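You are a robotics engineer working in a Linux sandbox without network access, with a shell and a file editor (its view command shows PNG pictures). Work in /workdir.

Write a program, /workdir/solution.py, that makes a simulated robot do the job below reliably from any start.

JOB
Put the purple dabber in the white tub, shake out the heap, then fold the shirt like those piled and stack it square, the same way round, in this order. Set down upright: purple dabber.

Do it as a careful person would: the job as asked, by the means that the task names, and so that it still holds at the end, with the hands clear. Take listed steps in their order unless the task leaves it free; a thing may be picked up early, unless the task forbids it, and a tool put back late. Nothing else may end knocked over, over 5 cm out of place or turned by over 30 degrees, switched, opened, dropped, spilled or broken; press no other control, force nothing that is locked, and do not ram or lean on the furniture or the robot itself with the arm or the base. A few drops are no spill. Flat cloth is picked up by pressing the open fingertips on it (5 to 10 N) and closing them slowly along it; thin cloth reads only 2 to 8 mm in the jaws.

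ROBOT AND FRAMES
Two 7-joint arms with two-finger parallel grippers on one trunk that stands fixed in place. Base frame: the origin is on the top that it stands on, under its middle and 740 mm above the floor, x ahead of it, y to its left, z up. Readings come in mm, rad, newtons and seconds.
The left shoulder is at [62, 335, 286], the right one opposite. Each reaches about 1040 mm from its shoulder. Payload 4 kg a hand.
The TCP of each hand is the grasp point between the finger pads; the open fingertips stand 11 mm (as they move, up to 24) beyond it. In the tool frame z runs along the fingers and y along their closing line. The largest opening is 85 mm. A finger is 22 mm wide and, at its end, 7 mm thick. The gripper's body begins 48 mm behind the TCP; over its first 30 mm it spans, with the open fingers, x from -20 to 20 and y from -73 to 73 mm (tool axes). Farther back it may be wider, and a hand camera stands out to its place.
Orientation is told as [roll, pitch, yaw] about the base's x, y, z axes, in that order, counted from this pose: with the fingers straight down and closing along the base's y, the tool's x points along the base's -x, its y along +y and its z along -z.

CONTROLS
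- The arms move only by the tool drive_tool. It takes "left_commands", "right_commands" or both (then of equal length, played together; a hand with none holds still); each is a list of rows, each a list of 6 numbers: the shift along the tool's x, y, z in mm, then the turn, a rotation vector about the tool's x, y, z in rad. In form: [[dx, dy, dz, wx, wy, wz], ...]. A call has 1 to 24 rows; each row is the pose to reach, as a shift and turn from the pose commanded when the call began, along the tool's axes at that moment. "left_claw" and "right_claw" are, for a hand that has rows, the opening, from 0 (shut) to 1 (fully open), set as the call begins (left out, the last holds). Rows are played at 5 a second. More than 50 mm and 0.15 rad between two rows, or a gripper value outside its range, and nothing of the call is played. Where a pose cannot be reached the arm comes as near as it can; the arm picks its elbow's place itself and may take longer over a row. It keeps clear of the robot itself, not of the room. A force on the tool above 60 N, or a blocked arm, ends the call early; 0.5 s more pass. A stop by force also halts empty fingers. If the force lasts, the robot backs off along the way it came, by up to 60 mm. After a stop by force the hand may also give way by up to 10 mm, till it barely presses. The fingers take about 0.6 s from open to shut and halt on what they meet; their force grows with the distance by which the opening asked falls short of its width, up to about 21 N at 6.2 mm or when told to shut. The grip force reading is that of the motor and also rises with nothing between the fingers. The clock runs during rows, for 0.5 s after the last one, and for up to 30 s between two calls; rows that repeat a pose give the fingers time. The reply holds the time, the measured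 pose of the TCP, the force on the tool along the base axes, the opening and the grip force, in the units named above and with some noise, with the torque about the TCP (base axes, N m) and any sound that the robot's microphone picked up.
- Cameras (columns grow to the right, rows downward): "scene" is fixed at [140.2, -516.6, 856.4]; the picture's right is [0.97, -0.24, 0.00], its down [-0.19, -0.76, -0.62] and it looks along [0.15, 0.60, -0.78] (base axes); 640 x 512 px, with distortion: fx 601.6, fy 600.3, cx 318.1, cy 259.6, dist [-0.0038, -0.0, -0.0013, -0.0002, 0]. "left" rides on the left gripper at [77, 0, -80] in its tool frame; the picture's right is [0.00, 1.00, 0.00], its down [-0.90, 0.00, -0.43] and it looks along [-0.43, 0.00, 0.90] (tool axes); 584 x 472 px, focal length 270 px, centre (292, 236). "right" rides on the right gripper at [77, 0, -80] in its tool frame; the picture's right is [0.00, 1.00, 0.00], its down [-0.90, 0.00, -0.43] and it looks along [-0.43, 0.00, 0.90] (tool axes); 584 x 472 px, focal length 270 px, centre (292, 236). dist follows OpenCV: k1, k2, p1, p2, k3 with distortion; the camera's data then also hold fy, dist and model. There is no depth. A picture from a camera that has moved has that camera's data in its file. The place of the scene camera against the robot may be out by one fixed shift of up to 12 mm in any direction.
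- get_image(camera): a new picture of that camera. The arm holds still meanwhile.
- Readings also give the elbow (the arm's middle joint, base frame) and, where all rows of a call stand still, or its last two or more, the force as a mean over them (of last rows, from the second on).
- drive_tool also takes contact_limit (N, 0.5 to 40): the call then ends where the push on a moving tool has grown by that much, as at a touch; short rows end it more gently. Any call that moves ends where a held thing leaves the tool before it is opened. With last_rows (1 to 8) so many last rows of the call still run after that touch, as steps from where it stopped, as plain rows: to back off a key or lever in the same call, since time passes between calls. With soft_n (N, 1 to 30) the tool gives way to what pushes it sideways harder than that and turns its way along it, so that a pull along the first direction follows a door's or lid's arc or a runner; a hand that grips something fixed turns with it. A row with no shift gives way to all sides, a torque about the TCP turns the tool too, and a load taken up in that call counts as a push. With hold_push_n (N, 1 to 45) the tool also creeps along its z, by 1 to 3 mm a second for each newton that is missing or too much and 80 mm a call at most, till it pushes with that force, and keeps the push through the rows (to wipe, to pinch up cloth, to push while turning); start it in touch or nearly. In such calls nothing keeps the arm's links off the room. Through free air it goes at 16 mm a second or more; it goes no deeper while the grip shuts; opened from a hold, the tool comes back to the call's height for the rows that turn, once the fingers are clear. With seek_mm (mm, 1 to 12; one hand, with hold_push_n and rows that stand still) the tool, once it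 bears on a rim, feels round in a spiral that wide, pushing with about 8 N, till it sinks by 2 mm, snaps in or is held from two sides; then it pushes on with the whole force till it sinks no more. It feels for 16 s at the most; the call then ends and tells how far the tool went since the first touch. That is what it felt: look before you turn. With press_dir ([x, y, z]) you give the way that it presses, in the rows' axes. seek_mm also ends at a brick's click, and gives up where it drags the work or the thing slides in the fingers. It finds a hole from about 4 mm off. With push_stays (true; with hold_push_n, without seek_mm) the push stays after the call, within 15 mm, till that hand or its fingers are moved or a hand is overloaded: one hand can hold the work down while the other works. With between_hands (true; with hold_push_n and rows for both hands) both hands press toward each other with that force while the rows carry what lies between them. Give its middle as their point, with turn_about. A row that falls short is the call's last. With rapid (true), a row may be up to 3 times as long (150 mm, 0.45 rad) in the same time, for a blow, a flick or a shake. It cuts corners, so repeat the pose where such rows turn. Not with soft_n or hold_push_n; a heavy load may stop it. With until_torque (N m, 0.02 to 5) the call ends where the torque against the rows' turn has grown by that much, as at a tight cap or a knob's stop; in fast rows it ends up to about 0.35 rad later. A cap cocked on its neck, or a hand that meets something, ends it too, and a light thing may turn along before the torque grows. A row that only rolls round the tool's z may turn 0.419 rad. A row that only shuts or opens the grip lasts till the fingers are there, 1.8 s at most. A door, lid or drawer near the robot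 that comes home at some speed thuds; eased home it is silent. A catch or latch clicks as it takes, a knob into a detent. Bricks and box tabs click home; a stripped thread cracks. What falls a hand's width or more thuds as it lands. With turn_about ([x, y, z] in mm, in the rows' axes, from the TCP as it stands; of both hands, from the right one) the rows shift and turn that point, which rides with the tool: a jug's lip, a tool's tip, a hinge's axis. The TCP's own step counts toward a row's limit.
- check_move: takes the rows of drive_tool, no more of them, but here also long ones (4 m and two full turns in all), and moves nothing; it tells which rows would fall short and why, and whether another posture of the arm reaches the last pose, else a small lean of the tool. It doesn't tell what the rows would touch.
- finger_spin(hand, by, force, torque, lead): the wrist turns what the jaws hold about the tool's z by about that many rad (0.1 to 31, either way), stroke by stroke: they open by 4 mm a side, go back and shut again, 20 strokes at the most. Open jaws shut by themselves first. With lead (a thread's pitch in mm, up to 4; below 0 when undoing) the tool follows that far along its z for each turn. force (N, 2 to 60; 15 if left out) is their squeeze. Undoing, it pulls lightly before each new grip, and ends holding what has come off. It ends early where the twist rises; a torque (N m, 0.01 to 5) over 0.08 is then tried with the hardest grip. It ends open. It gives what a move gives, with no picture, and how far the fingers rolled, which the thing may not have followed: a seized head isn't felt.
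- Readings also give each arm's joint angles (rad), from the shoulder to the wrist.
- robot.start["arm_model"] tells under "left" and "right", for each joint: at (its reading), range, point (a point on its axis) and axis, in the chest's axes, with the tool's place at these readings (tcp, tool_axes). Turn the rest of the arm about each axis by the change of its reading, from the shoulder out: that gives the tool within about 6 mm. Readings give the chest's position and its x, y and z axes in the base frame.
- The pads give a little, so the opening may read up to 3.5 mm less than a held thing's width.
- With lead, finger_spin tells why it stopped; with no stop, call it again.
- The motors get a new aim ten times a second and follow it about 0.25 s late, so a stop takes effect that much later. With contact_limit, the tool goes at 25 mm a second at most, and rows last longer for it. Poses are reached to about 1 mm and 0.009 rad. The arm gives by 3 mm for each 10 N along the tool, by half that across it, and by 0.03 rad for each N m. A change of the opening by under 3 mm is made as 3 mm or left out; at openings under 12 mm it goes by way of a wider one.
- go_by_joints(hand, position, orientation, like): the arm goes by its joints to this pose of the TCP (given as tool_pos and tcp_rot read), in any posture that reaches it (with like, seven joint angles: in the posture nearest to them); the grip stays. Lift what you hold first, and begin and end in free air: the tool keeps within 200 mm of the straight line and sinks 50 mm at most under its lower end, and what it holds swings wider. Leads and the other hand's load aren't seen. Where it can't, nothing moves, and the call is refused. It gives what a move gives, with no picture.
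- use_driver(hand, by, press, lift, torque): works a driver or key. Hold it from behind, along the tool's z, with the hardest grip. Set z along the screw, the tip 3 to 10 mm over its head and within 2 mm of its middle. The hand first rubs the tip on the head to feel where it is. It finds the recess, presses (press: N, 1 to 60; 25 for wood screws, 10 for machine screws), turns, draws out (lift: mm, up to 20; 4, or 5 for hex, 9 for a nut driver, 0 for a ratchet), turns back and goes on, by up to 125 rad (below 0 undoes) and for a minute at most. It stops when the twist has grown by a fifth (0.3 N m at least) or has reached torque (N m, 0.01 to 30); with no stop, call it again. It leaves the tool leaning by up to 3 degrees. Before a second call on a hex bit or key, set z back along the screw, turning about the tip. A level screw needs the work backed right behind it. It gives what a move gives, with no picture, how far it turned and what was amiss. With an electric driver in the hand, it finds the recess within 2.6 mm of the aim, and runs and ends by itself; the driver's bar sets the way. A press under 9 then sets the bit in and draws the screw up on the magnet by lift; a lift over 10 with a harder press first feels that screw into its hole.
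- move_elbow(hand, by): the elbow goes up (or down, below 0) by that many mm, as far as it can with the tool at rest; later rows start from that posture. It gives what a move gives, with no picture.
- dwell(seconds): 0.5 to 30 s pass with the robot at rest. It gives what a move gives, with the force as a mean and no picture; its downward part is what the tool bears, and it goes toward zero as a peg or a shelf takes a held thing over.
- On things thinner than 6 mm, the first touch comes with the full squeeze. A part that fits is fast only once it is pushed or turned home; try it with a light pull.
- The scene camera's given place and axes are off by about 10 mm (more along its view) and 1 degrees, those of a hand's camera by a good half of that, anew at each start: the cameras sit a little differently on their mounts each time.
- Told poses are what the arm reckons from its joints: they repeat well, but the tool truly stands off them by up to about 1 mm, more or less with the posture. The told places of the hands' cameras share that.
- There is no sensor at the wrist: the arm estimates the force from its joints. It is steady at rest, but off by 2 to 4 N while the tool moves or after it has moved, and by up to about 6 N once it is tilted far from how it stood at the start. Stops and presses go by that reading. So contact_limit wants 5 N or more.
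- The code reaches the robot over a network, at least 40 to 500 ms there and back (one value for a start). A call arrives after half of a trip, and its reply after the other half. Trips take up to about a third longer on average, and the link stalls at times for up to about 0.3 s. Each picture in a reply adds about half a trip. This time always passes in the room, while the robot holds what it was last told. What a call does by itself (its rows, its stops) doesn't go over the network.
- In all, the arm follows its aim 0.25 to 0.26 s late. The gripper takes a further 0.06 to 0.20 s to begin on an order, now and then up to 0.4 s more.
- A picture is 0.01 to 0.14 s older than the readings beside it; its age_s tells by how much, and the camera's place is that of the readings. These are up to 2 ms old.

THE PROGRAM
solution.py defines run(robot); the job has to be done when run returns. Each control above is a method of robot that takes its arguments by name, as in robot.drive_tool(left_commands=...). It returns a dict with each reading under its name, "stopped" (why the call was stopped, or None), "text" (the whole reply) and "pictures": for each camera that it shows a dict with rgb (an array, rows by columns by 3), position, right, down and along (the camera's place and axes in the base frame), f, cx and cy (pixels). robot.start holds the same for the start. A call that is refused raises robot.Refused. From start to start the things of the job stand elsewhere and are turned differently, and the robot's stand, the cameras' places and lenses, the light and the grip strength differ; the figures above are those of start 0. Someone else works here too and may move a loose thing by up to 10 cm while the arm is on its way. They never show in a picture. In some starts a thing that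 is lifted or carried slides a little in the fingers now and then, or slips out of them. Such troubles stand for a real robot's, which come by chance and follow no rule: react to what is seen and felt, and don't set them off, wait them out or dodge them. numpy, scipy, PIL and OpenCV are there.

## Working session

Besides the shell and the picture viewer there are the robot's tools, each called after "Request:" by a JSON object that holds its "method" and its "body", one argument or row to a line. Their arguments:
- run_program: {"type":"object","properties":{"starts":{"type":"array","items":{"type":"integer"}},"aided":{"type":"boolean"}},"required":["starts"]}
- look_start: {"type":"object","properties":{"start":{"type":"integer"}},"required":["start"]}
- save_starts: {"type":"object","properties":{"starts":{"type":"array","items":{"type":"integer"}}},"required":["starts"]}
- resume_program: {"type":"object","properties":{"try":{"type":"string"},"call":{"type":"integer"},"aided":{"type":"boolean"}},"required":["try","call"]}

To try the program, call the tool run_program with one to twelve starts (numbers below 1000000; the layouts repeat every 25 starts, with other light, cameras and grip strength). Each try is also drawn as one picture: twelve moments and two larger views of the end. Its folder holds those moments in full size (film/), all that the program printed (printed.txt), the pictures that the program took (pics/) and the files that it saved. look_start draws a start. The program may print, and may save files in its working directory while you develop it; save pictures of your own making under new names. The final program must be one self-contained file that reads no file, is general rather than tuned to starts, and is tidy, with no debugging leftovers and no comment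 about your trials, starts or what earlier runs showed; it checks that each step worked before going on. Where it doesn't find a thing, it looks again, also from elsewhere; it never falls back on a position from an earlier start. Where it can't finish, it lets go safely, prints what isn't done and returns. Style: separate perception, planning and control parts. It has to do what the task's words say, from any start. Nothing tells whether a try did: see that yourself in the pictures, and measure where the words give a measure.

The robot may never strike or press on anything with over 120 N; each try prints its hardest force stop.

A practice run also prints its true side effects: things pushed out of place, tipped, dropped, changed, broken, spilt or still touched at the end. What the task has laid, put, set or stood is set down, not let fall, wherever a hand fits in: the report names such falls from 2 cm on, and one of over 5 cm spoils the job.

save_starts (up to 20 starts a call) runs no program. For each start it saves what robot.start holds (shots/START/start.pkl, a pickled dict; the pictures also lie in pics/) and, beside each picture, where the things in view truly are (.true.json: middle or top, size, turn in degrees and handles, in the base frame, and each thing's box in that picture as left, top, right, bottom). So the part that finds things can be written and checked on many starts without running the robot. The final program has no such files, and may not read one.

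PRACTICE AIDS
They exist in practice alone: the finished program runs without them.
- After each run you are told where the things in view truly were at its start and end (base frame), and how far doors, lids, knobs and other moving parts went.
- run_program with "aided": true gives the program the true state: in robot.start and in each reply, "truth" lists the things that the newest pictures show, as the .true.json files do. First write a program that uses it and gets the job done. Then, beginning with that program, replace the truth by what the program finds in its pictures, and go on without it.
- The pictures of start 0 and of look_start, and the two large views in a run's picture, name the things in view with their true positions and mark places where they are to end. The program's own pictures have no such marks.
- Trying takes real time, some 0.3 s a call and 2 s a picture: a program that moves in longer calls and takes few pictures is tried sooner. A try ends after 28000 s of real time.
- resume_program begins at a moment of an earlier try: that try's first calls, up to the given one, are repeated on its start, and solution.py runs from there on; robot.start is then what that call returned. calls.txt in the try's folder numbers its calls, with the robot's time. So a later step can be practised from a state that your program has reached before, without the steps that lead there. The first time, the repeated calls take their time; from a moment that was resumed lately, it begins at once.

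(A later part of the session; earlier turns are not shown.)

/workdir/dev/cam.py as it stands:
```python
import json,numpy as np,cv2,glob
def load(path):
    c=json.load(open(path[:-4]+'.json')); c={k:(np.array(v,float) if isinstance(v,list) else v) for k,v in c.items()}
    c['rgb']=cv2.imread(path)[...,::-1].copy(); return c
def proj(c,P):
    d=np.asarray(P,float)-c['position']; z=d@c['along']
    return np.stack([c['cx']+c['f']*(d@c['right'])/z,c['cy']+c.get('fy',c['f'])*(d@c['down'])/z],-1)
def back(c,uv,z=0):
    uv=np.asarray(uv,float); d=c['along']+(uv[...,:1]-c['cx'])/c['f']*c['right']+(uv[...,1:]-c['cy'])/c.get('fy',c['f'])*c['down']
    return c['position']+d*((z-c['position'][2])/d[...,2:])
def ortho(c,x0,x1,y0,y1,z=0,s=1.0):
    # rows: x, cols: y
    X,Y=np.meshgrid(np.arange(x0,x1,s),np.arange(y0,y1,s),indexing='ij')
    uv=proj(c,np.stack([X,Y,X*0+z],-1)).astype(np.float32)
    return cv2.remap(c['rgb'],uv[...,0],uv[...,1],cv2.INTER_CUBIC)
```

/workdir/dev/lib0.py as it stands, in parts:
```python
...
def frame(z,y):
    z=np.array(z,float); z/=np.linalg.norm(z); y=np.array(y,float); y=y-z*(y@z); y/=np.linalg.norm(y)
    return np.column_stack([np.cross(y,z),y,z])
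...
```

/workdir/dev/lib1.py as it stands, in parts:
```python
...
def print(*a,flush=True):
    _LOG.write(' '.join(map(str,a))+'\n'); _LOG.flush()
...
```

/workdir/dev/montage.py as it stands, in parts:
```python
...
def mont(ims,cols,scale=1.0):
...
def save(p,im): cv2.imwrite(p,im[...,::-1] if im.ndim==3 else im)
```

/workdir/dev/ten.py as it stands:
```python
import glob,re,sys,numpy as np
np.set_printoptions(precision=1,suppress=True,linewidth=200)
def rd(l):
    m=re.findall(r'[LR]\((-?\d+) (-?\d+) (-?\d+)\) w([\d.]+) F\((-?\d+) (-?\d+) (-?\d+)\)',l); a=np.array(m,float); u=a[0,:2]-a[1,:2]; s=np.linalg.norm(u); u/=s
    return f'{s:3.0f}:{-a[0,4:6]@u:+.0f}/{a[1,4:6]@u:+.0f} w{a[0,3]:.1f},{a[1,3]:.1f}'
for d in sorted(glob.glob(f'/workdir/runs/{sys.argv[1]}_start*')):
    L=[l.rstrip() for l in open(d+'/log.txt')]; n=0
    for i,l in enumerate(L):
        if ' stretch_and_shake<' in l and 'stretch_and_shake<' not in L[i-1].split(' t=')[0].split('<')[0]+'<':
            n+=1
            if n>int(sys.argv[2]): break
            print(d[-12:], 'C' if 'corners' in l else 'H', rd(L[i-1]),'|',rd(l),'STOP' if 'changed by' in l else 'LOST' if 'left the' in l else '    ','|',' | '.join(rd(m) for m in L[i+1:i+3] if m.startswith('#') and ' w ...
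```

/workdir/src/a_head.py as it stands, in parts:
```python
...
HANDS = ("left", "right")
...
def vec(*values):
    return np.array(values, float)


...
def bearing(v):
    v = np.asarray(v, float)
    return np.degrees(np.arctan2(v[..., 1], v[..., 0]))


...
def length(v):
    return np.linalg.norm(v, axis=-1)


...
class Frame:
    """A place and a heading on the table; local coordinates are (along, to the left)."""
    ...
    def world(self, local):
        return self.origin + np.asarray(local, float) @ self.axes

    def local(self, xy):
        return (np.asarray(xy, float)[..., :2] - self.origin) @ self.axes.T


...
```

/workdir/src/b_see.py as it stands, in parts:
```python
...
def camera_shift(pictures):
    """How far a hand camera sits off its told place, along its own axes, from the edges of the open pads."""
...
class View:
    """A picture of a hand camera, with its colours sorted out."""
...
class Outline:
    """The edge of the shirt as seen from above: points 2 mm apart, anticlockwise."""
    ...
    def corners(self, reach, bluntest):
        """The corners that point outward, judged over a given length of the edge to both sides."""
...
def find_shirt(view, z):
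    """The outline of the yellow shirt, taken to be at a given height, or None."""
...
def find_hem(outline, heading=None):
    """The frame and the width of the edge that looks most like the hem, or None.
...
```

```bash
cd /workdir/dev; python3 ten.py 032 40 | awk '$2=="C"' | cut -c10-130 | grep -a "STOP\|LOST" | head -70;  python3 ten.py 032 40 | awk '$2=="C"' | wc -l
```

```text
100 C 366:-1/+0 w4.0,5.2 | 450:+4/+4 w4.0,5.2 STOP | 443:+3/+3 w4.0,5.2 | 436:+2/+3 w4.0,5.2
100 C 248:-0/+0 w1.6,6.8 | 308:-0/+0 w1.6,0.0 STOP | 300:-0/-0 w1.2,0.0 | 292:-1/+0 w1.2,0.0
100 C 304:+0/+1 w3.6,2.0 | 415:+3/+4 w3.2,2.4 STOP | 408:+2/+1 w3.2,2.4 | 400:-0/+0 w3.2,2.0
100 C 306:+1/-1 w2.8,6.0 | 408:+4/+4 w2.8,6.0 STOP | 401:+1/+2 w2.8,6.0 | 392:+1/+2 w2.8,6.0
100 C 292:+1/+0 w3.2,4.4 | 378:+6/+4 w3.6,4.4 STOP | 371:+3/+5 w3.6,4.4 | 364:+4/+5 w3.6,4.4
100 C 322:+1/+2 w2.8,6.4 | 441:+0/-1 w0.0,6.0 LOST | 441:-0/-1 w41.6,6.0
100 C 307:+0/+1 w4.0,4.8 | 354:+5/+5 w4.0,5.2 STOP | 347:+3/+3 w4.0,4.8 | 339:+3/+3 w4.0,4.8
101 C 253:+2/+0 w4.1,2.0 | 329:+6/+4 w4.1,2.0 STOP | 320:+1/+3 w4.1,2.0 | 314:+4/+2 w4.1,2.0
101 C 207:+0/+0 w3.7,5.1 | 331:-1/+1 w3.7,0.0 STOP | 321:+2/+0 w3.7,0.0 | 314:+1/-1 w3.7,0.0
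101 C 247:+2/+2 w1.4,4.4 | 341:+7/+6 w1.4,4.4 STOP | 335:+5/+4 w1.4,4.4 | 327:+4/+2 w1.4,4.4
101 C 322:-0/+1 w3.7,2.4 | 394:+6/+5 w4.1,2.4 STOP | 387:+3/+5 w4.1,2.4 | 379:+4/+5 w4.1,2.4
101 C 331:-0/+1 w4.4,2.7 | 461:+2/+1 w0.0,2.7 LOST | 461:+2/+1 w41.5,2.7
101 C 345:-1/+2 w6.8,6.8 | 419:+1/+2 w0.0,6.8 LOST | 419:+1/+2 w41.5,6.8
101 C 281:-1/+3 w6.5,6.1 | 339:+3/+3 w6.5,6.1 STOP | 332:+4/+5 w6.5,6.1 | 324:+3/+5 w6.5,6.1
101 C 309:-0/+2 w6.1,3.7 | 447:+7/+6 w3.1,3.7 STOP | 439:+4/+6 w3.1,3.7 | 431:+1/+4 w3.1,3.7
101 C 350:+0/+1 w4.8,4.4 | 447:+4/+6 w4.4,4.1 STOP | 439:+2/+3 w4.4,3.1 | 431:+1/+2 w4.4,3.1
102 C 215:+0/+1 w3.2,3.6 | 244:+3/+2 w2.8,3.6 STOP | 238:+3/+2 w2.8,3.6 | 229:+1/-0 w2.8,3.6
102 C 211:+1/+0 w3.2,4.8 | 265:+4/+4 w3.2,4.8 STOP | 259:+4/+1 w3.2,4.8 | 252:+2/+2 w3.2,4.8
102 C 320:-0/+0 w3.6,3.6 | 396:+5/+4 w4.1,4.1 STOP | 390:+4/+2 w3.6,3.6 | 382:+3/+2 w3.6,3.6
102 C 329:+2/+1 w3.6,3.6 | 398:+5/+6 w3.2,4.1 STOP | 391:+4/+3 w3.2,3.6 | 384:+3/+2 w2.8,3.6
102 C 272:-0/-0 w2.4,4.1 | 348:+7/+5 w2.4,3.2 STOP | 342:+6/+5 w2.4,3.2 | 335:+4/+3 w2.4,3.2
102 C 323:+0/-2 w2.8,3.6 | 389:+5/+4 w2.8,3.6 STOP | 381:+3/+3 w2.8,3.6 | 374:+3/+3 w2.8,3.6
102 C 236:+0/+0 w2.4,4.3 | 265:+6/+5 w2.4,4.3 STOP | 259:+3/+3 w2.4,4.3 | 252:+3/+2 w2.4,4.3
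103 C 264:+1/+2 w4.8,3.0 | 331:+6/+5 w4.8,3.0 STOP | 324:+4/+3 w4.8,3.0 | 316:+3/+2 w4.8,3.0
103 C 169:+2/+1 w3.0,3.0 | 211:+6/+5 w3.0,3.0 STOP | 205:+3/+4 w3.0,3.0 | 198:+3/+1 w3.0,3.0
103 C 254:+1/-1 w3.7,6.7 | 304:+3/+2 w3.7,5.9 STOP | 296:+3/+2 w3.3,3.0 | 289:+3/+1 w3.3,3.0
103 C 315:+2/+0 w3.0,4.4 | 413:+0/+0 w3.0,0.0 LOST | 413:+0/+0 w3.0,42.5
103 C 285:+0/-2 w7.8,4.8 | 378:+5/+3 w7.8,4.8 STOP | 371:+3/+2 w7.8,4.8 | 363:+4/+1 w7.0,4.8
103 C 329:+1/-0 w2.2,5.2 | 414:+4/+3 w2.2,4.8 STOP | 406:+4/+2 w2.2,4.8 | 398:+4/+2 w2.2,4.8
103 C 341:+2/-1 w5.9,3.7 | 391:+5/+3 w6.3,3.7 STOP | 383:+3/+3 w6.3,3.7 | 375:+3/+1 w5.9,3.7
103 C 391:+0/+0 w3.0,3.7 | 454:+7/+4 w3.0,3.7 STOP | 446:+6/+3 w3.0,3.7 | 438:+4/+2 w3.0,3.7
103 C 320:+2/+0 w4.8,3.7 | 366:+8/+5 w4.8,3.7 STOP | 359:+5/+2 w4.8,3.7 | 350:+3/+3 w4.8,4.1
103 C 316:+2/-1 w2.2,3.7 | 392:+6/+4 w3.0,3.7 STOP | 386:+6/+3 w3.0,3.7 | 378:+4/+4 w3.0,3.7
103 C 259:+0/+0 w3.0,5.2 | 322:+3/-2 w3.0,0.0 STOP | 313:+2/-1 w3.0,0.0 | 302:-0/+0 w3.0,0.0
103 C 295:+3/+1 w3.0,3.0 | 396:+8/+6 w3.0,3.0 STOP | 390:+5/+5 w3.0,3.0 | 381:+3/+3 w3.0,3.0
103 C 237:+1/+0 w3.3,6.3 | 331:+6/+2 w3.7,6.7 STOP | 326:+6/+4 w3.7,6.7 | 317:+4/+2 w3.3,6.3
103 C 281:+1/+0 w3.3,3.3 | 401:+5/+5 w3.3,3.3 STOP | 395:+6/+4 w3.3,3.3 | 387:+4/+3 w3.3,3.3
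103 C 263:+2/-0 w3.0,3.0 | 337:+4/+3 w3.0,3.0 STOP | 329:+4/+3 w3.0,3.0 | 322:+5/+2 w3.0,3.0
103 C 244:+0/-1 w3.3,3.3 | 286:+5/+3 w3.3,3.7 STOP | 281:+5/+2 w3.3,3.3 | 272:+3/+1 w3.3,3.3
103 C 290:+1/+0 w2.2,3.0 | 361:+6/+3 w2.2,3.0 STOP | 356:+3/+2 w2.2,3.0 | 348:+4/+2 w2.2,3.0
103 C 318:+1/+0 w3.7,5.2 | 419:+3/+3 w3.3,4.8 STOP | 411:+3/+2 w3.3,4.8 | 404:+2/+2 w3.3,4.8
103 C 352:+1/+0 w3.3,3.7 | 431:+4/+4 w3.7,3.7 STOP | 425:+4/+2 w3.3,3.7 | 417:+3/+2 w3.3,3.7
103 C 274:+3/+2 w1.5,4.1 | 317:+4/+4 w2.2,3.3 STOP | 311:+4/+4 w2.2,3.3 | 301:+4/+2 w1.9,3.3
103 C 303:+1/+0 w4.1,4.4 | 339:+6/+4 w4.4,4.4 STOP | 334:+5/+4 w4.4,4.4 | 322:+2/+3 w4.1,4.4
105 C 291:+0/+2 w5.6,4.4 | 346:+2/+4 w5.6,4.4 STOP | 338:+2/+4 w5.6,2.7 | 330:+1/+4 w5.6,2.7
105 C 273:+1/+2 w4.4,3.2 | 288:+6/+4 w3.2,3.2 STOP | 282:+5/+6 w3.2,3.2 | 276:+3/+6 w3.2,3.2
105 C 271:+3/+3 w5.3,4.4 | 293:+0/-0 w2.0,4.1 STOP | 284:-1/+2 w0.0,4.1 | 276:+0/+2 w0.0,4.1
105 C 310:+0/+1 w4.4,8.0 | 352:+5/+6 w4.4,8.0 STOP | 344:+3/+5 w4.4,8.0 | 335:+2/+3 w4.4,8.0
105 C 275:+1/+2 w4.8,3.6 | 296:+5/+6 w5.6,3.6 STOP | 291:+3/+5 w3.6,3.6 | 284:+3/+3 w3.6,3.6
105 C 365:+1/+2 w5.6,4.4 | 423:+5/+6 w5.6,4.4 STOP | 418:+4/+7 w5.3,4.4 | 408:+2/+4 w5.3,4.4
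105 C 273:+1/+1 w4.1,3.2 | 288:+6/+6 w3.2,3.2 STOP | 282:+3/+4 w3.2,3.2 | 274:+2/+5 w3.2,3.2
105 C 364:-1/+2 w7.1,5.3 | 446:+0/+1 w0.0,5.3 LOST | 446:+0/+1 w41.7,5.3
105 C 349:+1/+0 w4.1,4.1 | 416:+2/+3 w4.1,4.4 STOP | 408:+1/+3 w4.1,4.4 | 400:+1/+3 w4.1,4.1
105 C 130:+2/+3 w4.1,1.5 | 157:+7/+6 w2.7,1.5 STOP | 149:+5/+6 w2.7,1.5 | 144:+3/+5 w2.7,1.5
105 C 326:+1/+2 w3.2,2.4 | 438:+4/+5 w3.6,2.4 STOP | 432:+4/+4 w3.6,2.4 | 423:+2/+3 w3.6,2.4
105 C 258:+0/+3 w2.7,3.2 | 416:+6/+6 w2.7,3.6 STOP | 410:+4/+6 w2.7,3.2 | 401:+4/+5 w2.7,3.2
105 C 287:-1/+1 w4.1,3.2 | 374:+3/+4 w4.4,3.2 STOP | 365:+2/+2 w4.4,3.2 | 357:+1/+3 w4.1,3.2
105 C 326:+0/+0 w4.4,4.4 | 385:+4/+3 w4.4,4.8 STOP | 377:+1/+2 w4.4,4.8 | 367:+1/+3 w4.4,4.4
105 C 294:+0/+0 w6.8,2.0 | 355:+1/+4 w6.8,2.0 STOP | 348:+2/+3 w6.8,2.0 | 338:+0/+3 w6.8,2.0
105 C 286:-1/+1 w1.5,3.2 | 365:+5/+8 w1.5,3.2 STOP | 356:+3/+4 w1.5,3.2 | 347:+2/+5 w1.5,3.2
105 C 278:+1/+2 w4.1,4.4 | 354:+3/+5 w4.1,4.4 STOP | 347:+2/+2 w4.1,4.4 | 334:+2/+4 w4.1,4.4
105 C 275:+1/+2 w4.1,4.1 | 323:+6/+6 w4.4,3.6 STOP | 315:+4/+5 w4.1,3.6 | 306:+1/+2 w4.1,3.6
106 C 369:-1/+0 w6.1,4.4 | 457:-1/+0 w0.0,4.4 LOST | 457:-1/+0 w41.6,4.4
106 C 270:+3/+3 w2.9,4.0 | 285:+6/+6 w3.2,4.0 STOP | 281:+4/+4 w2.9,4.0 | 274:+4/+4 w2.9,4.0
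106 C 373:-3/-1 w6.1,3.2 | 458:-1/-1 w0.0,3.2 LOST | 458:-1/-1 w41.6,3.2
106 C 316:-1/+0 w3.2,5.1 | 395:+4/+5 w3.2,5.1 STOP | 388:+3/+3 w3.2,5.1 | 380:+2/+3 w3.2,5.1
106 C 213:-1/+0 w4.0,3.6 | 239:+3/+4 w4.0,3.6 STOP | 232:+1/+2 w4.0,3.6 | 223:+0/+1 w3.6,3.6
106 C 273:+0/-1 w4.8,2.9 | 345:+5/+5 w4.8,2.9 STOP | 339:+4/+4 w4.8,2.9 | 330:+2/+2 w4.8,2.9
106 C 229:-1/+0 w4.8,3.6 | 333:+6/+5 w2.5,3.6 STOP | 327:+3/+4 w2.5,3.6 | 317:+1/+2 w2.5,3.6
106 C 310:+0/-1 w2.9,3.2 | 371:+3/+5 w2.9,3.2 STOP | 364:+4/+5 w2.9,3.2 | 354:+0/+2 w2.9,3.2
157
```

```bash
cd /workdir/dev; cat > d1.py <<'EOF'
"""dataset of shirt pictures with truth -> /tmp/shirts.pkl"""
import sys,glob,re,os,ast,pickle; sys.path.insert(0,'/workdir/dev')
from cam import load
from multiprocessing import Pool
def log(*a): pass
exec(''.join(open(f'/workdir/src/{n}.py').read() for n in('a_head','b_see')))
def one(d):
    L=open(d+'/log.txt').read().split('\n'); fs=sorted(f for f in glob.glob(d+'/pics/*.png') if not os.path.basename(f).startswith('000')); n=0
    pics=[]; out=[]; sh={}; prev='start'; rel=np.empty((0,2)); lay=None; hp={h:[] for h in HANDS}
    for i,l in enumerate(L):
        if 'plan_corner_hang' in l: prev='C'; lay=float(re.search(r'heading=\(?(-?[\d.]+)',l).group(1))
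        if 'plan_hem_hang' in l: prev='H'; lay=float(re.search(r'heading=\(?(-?[\d.]+)',l).group(1))
        if 'plan_half_fold' in l: prev='F'
        if l.startswith('trouble') and prev in 'CH' and 'shirt does' not in l: prev='P'; lay=None
        if l.startswith('REDO'): prev='R'; lay=None
        if l.startswith('#') and 'set_jaws<let_go' in l:
            j=max(k for k in range(i) if L[k].startswith('#') and ' w' in L[k]); a=np.array(re.findall(r'[LR]\((-?\d+) (-?\d+) (-?\d+)\) w([\d.]+)',L[j]),float)
            rel=a[(a[:,3]>0.6)&(a[:,3]<12),:2]
        if 'get_image' not in l: continue
        n+=1; f=fs[n-1]; h='left' if 'left' in os.path.basename(f) else 'right'
        if len(hp[h])<3: hp[h].append(load(f)); sh.pop(h,None)
        if 'see_shirt' not in l or not L[i+1].startswith('   truth') or prev=='F': continue
        pin=None; tag=''
        for m in L[i+1:]:
            if 'see_shirt get_image' in m: break
            if 'set_jaws<pinch' in m: pin=np.array(re.findall(r'[LR]\((-?\d+) (-?\d+)',m),float); tag=m.split('<')[2].split()[0]; break
        if pin is None and any('see_shirt get_image' in m for m in L[i+1:i+12]): continue
        if h not in sh: sh[h]=camera_shift(hp[h])
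        T=ast.literal_eval(L[i+1][9:].strip()); v=View(load(f),sh[h],[]); z=3 if prev in 'CH' else 8+46*(prev=='R')
        o=find_shirt(v,z)
        if o is None: continue
        out.append(dict(run=d[-12:],call=l.split()[0],f=f,shift=sh[h],z=z,prev=prev,lay=lay,rel=rel,T=T,pin=pin,tag=tag,o=o.__dict__))
    return out
if __name__=='__main__':
    ds=sorted(sum([glob.glob(f'/workdir/runs/{r}_start*') for r in sys.argv[1:]],[]))
    with Pool(2) as P: R=sum(P.map(one,ds),[])
    pickle.dump(R,open('/tmp/shirts.pkl','wb')); print(len(R))
EOF
time python3 d1.py 031 032
cat > d2.py <<'EOF'
import sys,pickle,collections; sys.path.insert(0,'/workdir/dev')
def log(*a): pass
exec(''.join(open(f'/workdir/src/{n}.py').read() for n in('a_head','b_see')))
R=pickle.load(open('/tmp/shirts.pkl','rb'))
for r in R:
    o=Outline.__new__(Outline); o.__dict__.update(r['o']); r['o']=o
    C=np.array(r['T']['own_corners'],float)[:,:2]; r['C']=C
    r['on']=spatial.cKDTree(o.points).query(C)[0]
    r['hemvis']=r['on'][:2].max()<22 and length(C[0]-C[1])>235
def cls(r,p):
    d=length(np.vstack([r['C'],r['T']['neck'][:2]])-p)-vec(0,0,20,20,10); k=d.argmin()
    return ['H0','H1','S0','S1','N'][k] if d[k]<45 else 'X'
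EOF
cat > d3.py <<'EOF'
exec(open('d2.py').read())
print(R[1]['C'])
S=collections.defaultdict(list)
for a,b in zip(R,R[1:]):
    if a['run']!=b['run'] or a['pin'] is None or b['prev'] not in 'CH' or a['prev']=='start': continue
    k=sorted(cls(a,p) for p in a['pin']); key=k[0][0]+k[1][0]
    if key=='HS': key+='same' if k[0][1]==k[1][1] else 'diff'
    S[a['tag'][8:],key].append((b['hemvis'],b['tag'][8:9] or '-',round(b['o'].area/1000)))
for k,v in sorted(S.items()): print(k,len(v),'hem visible',sum(x[0] for x in v),' '.join(f"{'*' if x[0] else ''}{x[1]}{x[2]}" for x in v))
EOF
python3 d3.py
```

```text
multiprocessing.pool.RemoteTraceback: 
"""
Traceback (most recent call last):
  File "/workdir/dev/d1.py", line 11, in one
    if 'plan_corner_hang' in l: prev='C'; lay=float(re.search(r'heading=\(?(-?[\d.]+)',l).group(1))
                                                    ^^^^^^^^^^^^^^^^^^^^^^^^^^^^^^^^^^^^^^^^^^^
AttributeError: 'NoneType' object has no attribute 'group'
"""

The above exception was the direct cause of the following exception:

Traceback (most recent call last):
  File "/workdir/dev/d1.py", line 36, in <module>
    with Pool(2) as P: R=sum(P.map(one,ds),[])
                             ~~~~~^^^^^^^^
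AttributeError: 'NoneType' object has no attribute 'group'

real	0m5.101s
user	0m6.614s
sys	0m1.189s
Traceback (most recent call last):
  File "/workdir/dev/d3.py", line 1, in <module>
    exec(open('d2.py').read())
    ~~~~^^^^^^^^^^^^^^^^^^^^^^
  File "<string>", line 4, in <module>
FileNotFoundError: [Errno 2] No such file or directory: '/tmp/shirts.pkl'
```

```bash
cd /workdir/dev; sed -i "s/heading=\\\\(?(-?\[\\\\d.\]+)/heading=(?:np.float64)?\\\\(?(-?[\\\\d.]+)/g" d1.py; grep -c "np.float64" d1.py; time python3 d1.py 031 032 2>&1 | tail -3; python3 d3.py
```

```text
2
266
[[229. 462.]
 [210. 157.]
 [447. 139.]
 [424. 497.]]
('corners', 'HH') 3 hem visible 1 *c45 h100 c89
('corners', 'HN') 13 hem visible 0 c89 c72 c77 c75 c68 c56 c51 c50 c82 h60 c72 c80 c69
('corners', 'HSdiff') 22 hem visible 5 c52 c107 c107 c106 c92 c102 h87 *c113 c92 c105 c111 *h105 c101 *c105 *c96 c93 h97 c107 c116 c99 c78 *c110
('corners', 'HSsame') 16 hem visible 3 c67 c62 c49 c77 c72 c45 c42 *c52 c62 c64 c66 c64 *c51 c62 *c51 c54
('corners', 'HX') 15 hem visible 4 c56 *c39 *c44 *c49 c45 c49 c70 c59 c48 c46 c53 c67 c53 *c45 c38
('corners', 'NS') 6 hem visible 0 c101 -96 c92 c45 c97 c35
('corners', 'NX') 7 hem visible 0 c46 h65 c63 c64 c40 c42 c79
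('corners', 'SS') 18 hem visible 18 *h76 *h80 *h85 *c67 *h60 *h73 *h68 *h88 *h65 *h88 *h75 *h67 *h88 *c72 *h69 *h84 *h92 *h77
('corners', 'SX') 25 hem visible 9 c71 *c55 c93 c73 c47 c55 c94 c107 c89 *c92 c92 c95 *h72 *c68 *h96 c96 *h85 c37 h73 *c91 c95 c42 *c61 *c85 c59
('corners', 'XX') 7 hem visible 2 c50 c42 h41 *c93 c54 *c93 c44
('hem', 'HH') 44 hem visible 42 *h133 *h136 *h133 *h135 *h137 *h134 *h134 *h137 *h134 *h136 *h135 *h130 *h135 *h130 *h137 *h135 *h135 *h128 *h135 *c130 *c134 *c137 *c132 *c131 *h132 *c126 *h130 *c133 *h135 *c131 h124 c117 *h127 *c124 *h136 *h136 *h133 *h137 *h133 *c131 *h135 *h132 *h136 *h139
('hem', 'HSdiff') 3 hem visible 3 *c129 *c118 *c120
('hem', 'HX') 1 hem visible 0 h96
('hem', 'NS') 1 hem visible 0 c79
('hem', 'SS') 3 hem visible 2 *h110 c16 *h130
real	0m50.746s
user	1m17.474s
sys	0m7.419s
```

```bash
cd /workdir/dev; cat > d4.py <<'EOF'
exec(open('d2.py').read())
from cam import load,ortho; from montage import *
def draw(r,text='',marks=(),R_=290,sc=1.9):
    o=r['o']; x,y=map(int,o.place); im=ortho(load(r['f']),x-R_,x+R_,y-R_,y+R_,r['z'],sc).copy(); px=lambda p:(int((p[1]-y+R_)/sc),int((p[0]-x+R_)/sc))
    for p,c in zip([*r['C'],r['T']['neck']],[(255,0,0)]*2+[(0,0,255)]*2+[(0,160,0)]): cv2.circle(im,px(p),4,c,-1)
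    for p in r['rel']: cv2.circle(im,px(p),9,(255,255,255),1)
    for p in marks: cv2.drawMarker(im,px(p),(0,0,0),cv2.MARKER_TILTED_CROSS,12,2)
    return lab(im,text)
def pair(a):
    k=sorted(cls(a,p) for p in a['pin']); key=k[0][0]+k[1][0]
    return key if key!='HS' else 'diag' if k[0][1]==k[1][1] else 'side'
for a,b in zip(R,R[1:]): b['after']=pair(a) if a['run']==b['run'] and a['pin'] is not None and a['prev']!='start' else 'first'
R[0]['after']='first'
if __name__=='__main__' and len(sys.argv)>1:
    ims=[draw(r,f"{i} {r['after']} {r['tag'][8:9]}",r['pin'] if r['pin'] is not None else ()) for i,r in enumerate(R) if r['prev']==sys.argv[1] and (len(sys.argv)<3 or r['after'] in sys.argv[2:])]
    save('/workdir/viz/s.png',mont(ims,6,0.9))
EOF
python3 d4.py C side HH; cp ../viz/s.png ../viz/a.png; python3 d4.py C diag HN;  cp ../viz/s.png ../viz/b.png; python3 d4.py P
```

```text
(no output)
```

View /workdir/viz/a.png

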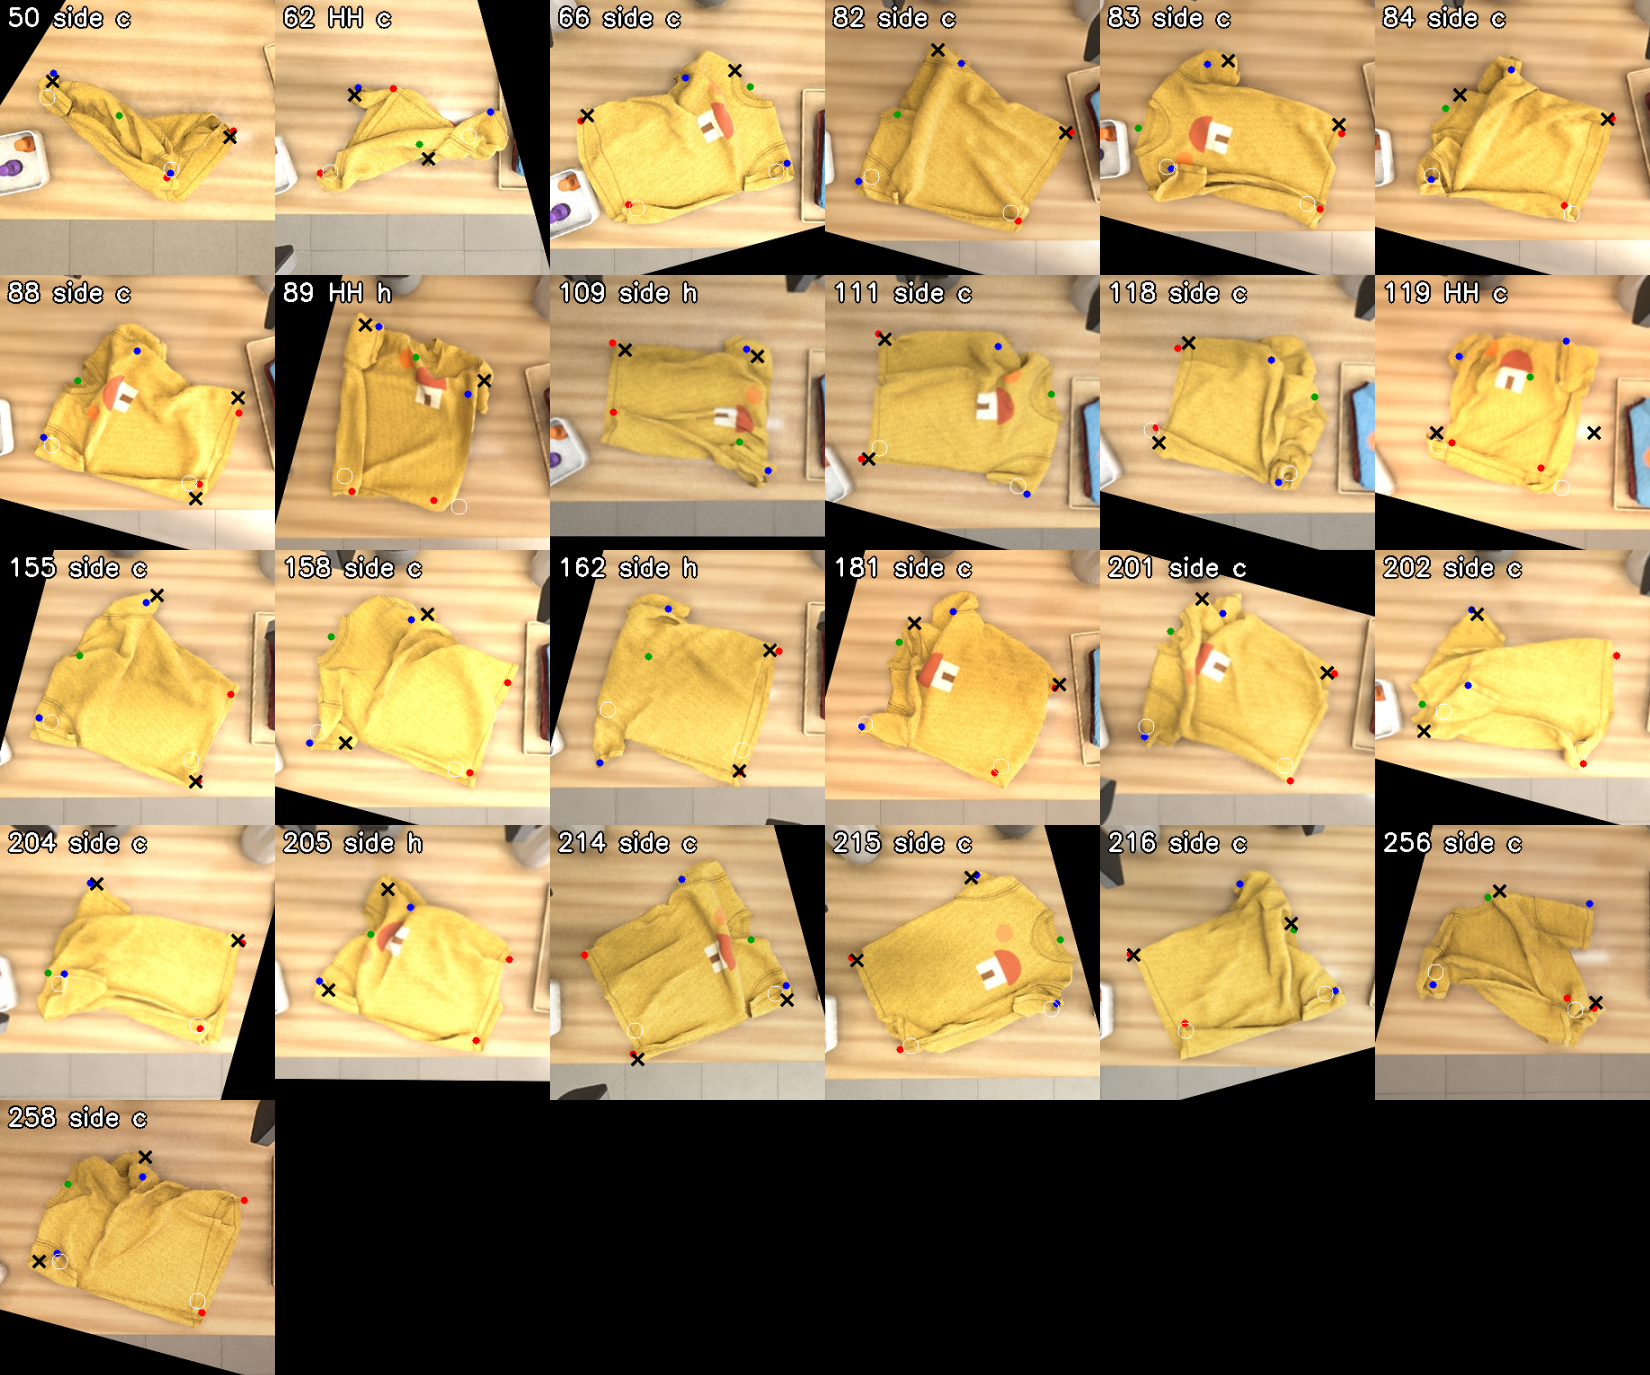

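View /workdir/viz/b.png

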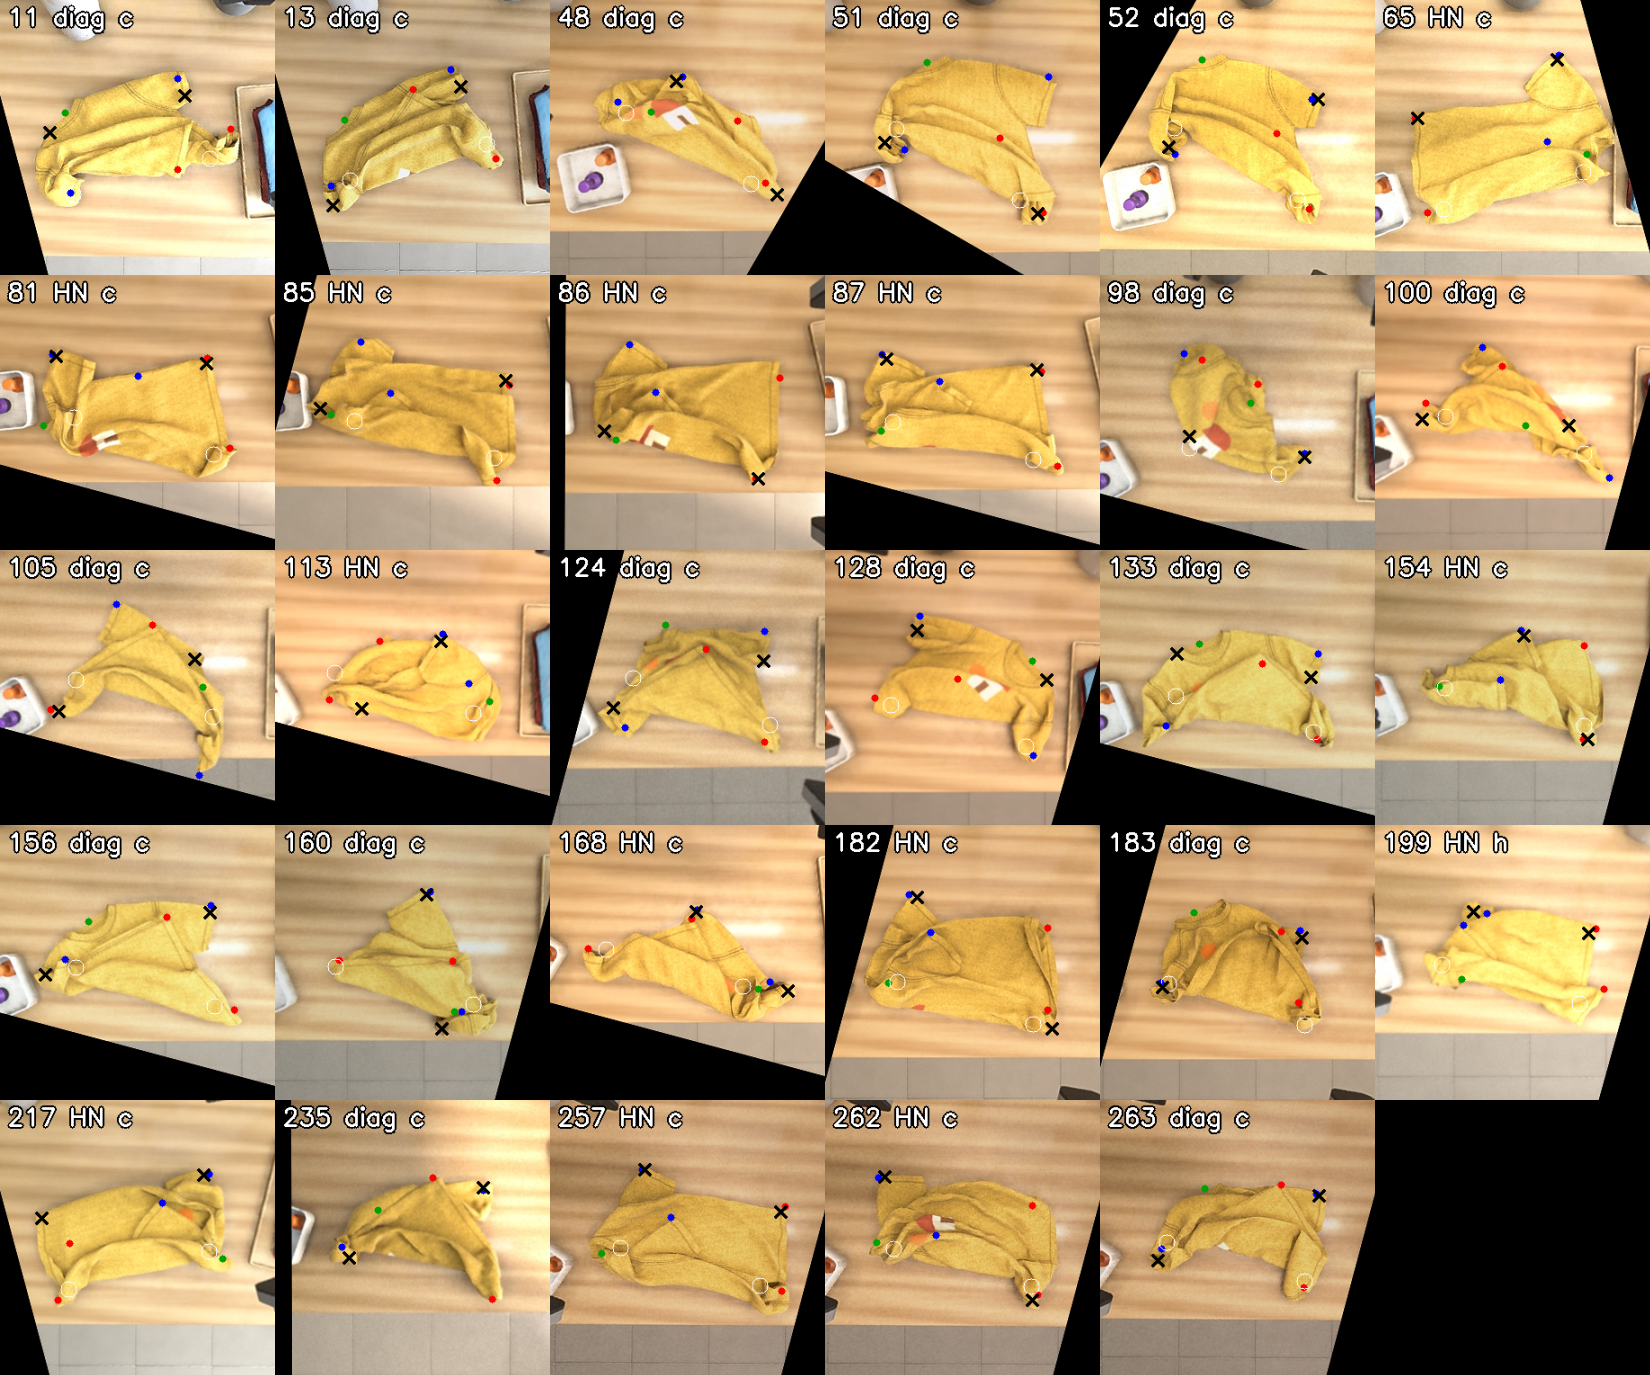

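View /workdir/viz/s.png

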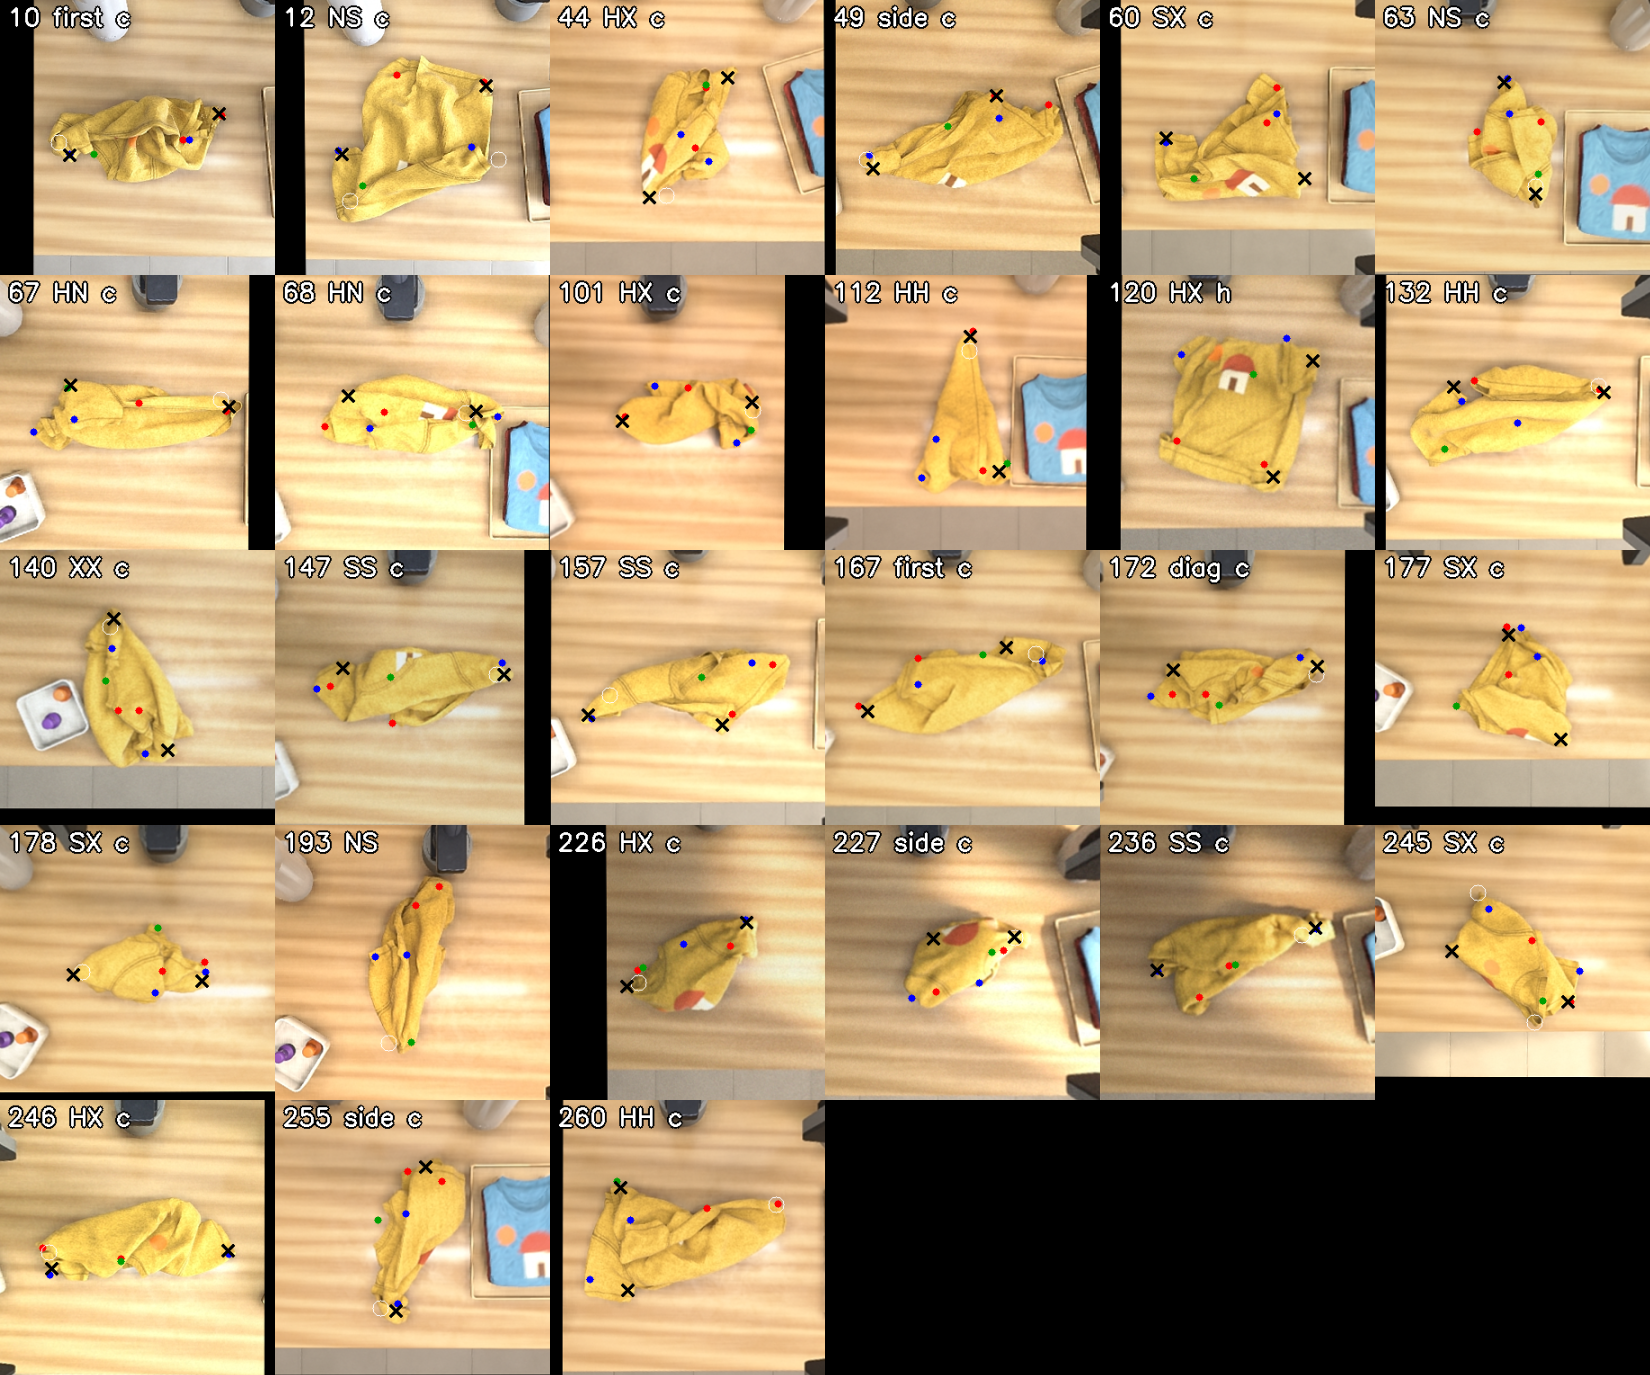

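```bash
cd /workdir/dev; cat > d5.py <<'EOF'
import sys; ARG=sys.argv[1:]; sys.argv=sys.argv[:1]
exec(open('d4.py').read())
def strict(o,heading): return find_hem(o,heading)
def loose(o,rel,P):
    best=(P['thr'],None); tree=spatial.cKDTree(o.points)
    for a,b in itertools.permutations(o.corners(P['reach'],P['blunt']),2):
        if not len(rel): break
        width=length(b.place-a.place); frame=Frame((a.place+b.place)/2,bearing(b.place-a.place)+90)
        da,db=[length(rel-c.place).min() for c in (a,b)]
        held,free=(a,b) if da<db else (b,a)
        if min(da,db)>P['near'] or max(da,db)<120 or not 170<width<345: continue
        bend=tree.query(np.linspace(a.place,b.place,14))[0].mean()
        beyond=-frame.local(o.points)[:,0].min()
        m=bend+abs(width-290)/P['w']+max(0,beyond-20)/3+abs(free.angle-90)/P['ang']+min(da,db)/P['d']
        if m<best[0]: best=(m,(frame,width))
    return best
def hp(frame,width): return [frame.world((17,s*(width/2-17))) for s in (-1,1)]
def key(r,pins): return pair({**r,'pin':pins})
D=[(i,r) for i,r in enumerate(R) if r['prev'] in 'CP' and r['after']!='first']
for i,r in D: r['strict']=strict(r['o'],r['lay'])
print('strict',collections.Counter(key(r,hp(*r['strict'])) for i,r in D if r['strict']))
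D=[(i,r) for i,r in D if not r['strict']]
P0=dict(thr=20,reach=36,blunt=140,near=80,w=20,ang=8,d=30)
for ch in [{},dict(thr=14),dict(thr=17),dict(thr=25),dict(reach=24),dict(reach=50),dict(blunt=155),dict(w=10),dict(w=40),dict(ang=4),dict(ang=20),dict(d=12),dict(d=100),dict(near=55),dict(near=110)]:
    P={**P0,**ch}; out=[(r,loose(r['o'],r['rel'],P)) for i,r in D]
    print(ch,collections.Counter(key(r,hp(*b[1])) if b[1] else '-' for r,b in out).most_common())
out=[(i,r,loose(r['o'],r['rel'],P0)) for i,r in D]
save('/workdir/viz/s.png',mont([draw(r,f"{i} {b[0]:.0f} {key(r,hp(*b[1]))}",hp(*b[1])) for i,r,b in sorted(out,key=lambda x:x[2][0]) if b[1]],8,0.75))
EOF
python3 d5.py
```

```text
strict Counter({'HH': 22, 'SS': 2, 'NS': 1, 'side': 1, 'diag': 1})
{} [('-', 39), ('side', 30), ('HH', 20), ('HX', 13), ('SX', 9), ('NS', 7), ('NX', 6), ('SS', 3), ('XX', 1), ('diag', 1), ('HN', 1)]
{'thr': 14} [('-', 79), ('HH', 16), ('side', 13), ('HX', 8), ('NX', 5), ('SX', 3), ('SS', 3), ('NS', 2), ('HN', 1)]
{'thr': 17} [('-', 56), ('side', 22), ('HH', 19), ('HX', 10), ('SX', 8), ('NX', 5), ('NS', 4), ('SS', 3), ('XX', 1), ('diag', 1), ('HN', 1)]
{'thr': 25} [('side', 38), ('-', 23), ('HH', 20), ('HX', 15), ('SX', 9), ('NS', 8), ('NX', 6), ('HN', 3), ('diag', 3), ('SS', 3), ('XX', 2)]
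{'reach': 24} [('-', 41), ('side', 31), ('HH', 20), ('HX', 11), ('SX', 8), ('NS', 8), ('NX', 5), ('SS', 3), ('XX', 1), ('diag', 1), ('HN', 1)]
{'reach': 50} [('-', 48), ('side', 27), ('HH', 19), ('SX', 10), ('HX', 9), ('NX', 5), ('NS', 3), ('diag', 3), ('SS', 3), ('HN', 2), ('XX', 1)]
{'blunt': 155} [('-', 35), ('side', 30), ('HH', 20), ('HX', 13), ('SX', 10), ('NS', 9), ('NX', 6), ('SS', 3), ('diag', 2), ('XX', 1), ('HN', 1)]
{'w': 10} [('-', 56), ('side', 22), ('HH', 18), ('HX', 10), ('SX', 7), ('NX', 6), ('NS', 5), ('SS', 3), ('XX', 1), ('diag', 1), ('HN', 1)]
{'w': 40} [('side', 34), ('-', 33), ('HH', 20), ('HX', 13), ('SX', 9), ('NS', 8), ('NX', 6), ('SS', 3), ('HN', 2), ('XX', 1), ('diag', 1)]
{'ang': 4} [('-', 59), ('side', 22), ('HH', 18), ('HX', 11), ('SX', 5), ('NX', 5), ('NS', 4), ('SS', 3), ('XX', 1), ('diag', 1), ('HN', 1)]
{'ang': 20} [('-', 33), ('side', 33), ('HH', 20), ('HX', 13), ('SX', 9), ('NS', 8), ('NX', 6), ('SS', 3), ('HN', 2), ('diag', 2), ('XX', 1)]
{'d': 12} [('-', 51), ('side', 25), ('HH', 20), ('HX', 11), ('SX', 8), ('NS', 5), ('NX', 5), ('SS', 2), ('XX', 1), ('diag', 1), ('HN', 1)]
{'d': 100} [('-', 36), ('side', 32), ('HH', 20), ('HX', 13), ('SX', 9), ('NS', 7), ('NX', 6), ('SS', 3), ('diag', 2), ('XX', 1), ('HN', 1)]
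{'near': 55} [('-', 59), ('side', 25), ('HH', 15), ('HX', 10), ('SX', 7), ('NS', 5), ('NX', 5), ('XX', 1), ('diag', 1), ('HN', 1), ('SS', 1)]
{'near': 110} [('-', 33), ('side', 30), ('HH', 20), ('HX', 13), ('SX', 10), ('NS', 9), ('NX', 6), ('SS', 4), ('diag', 3), ('XX', 1), ('HN', 1)]
```

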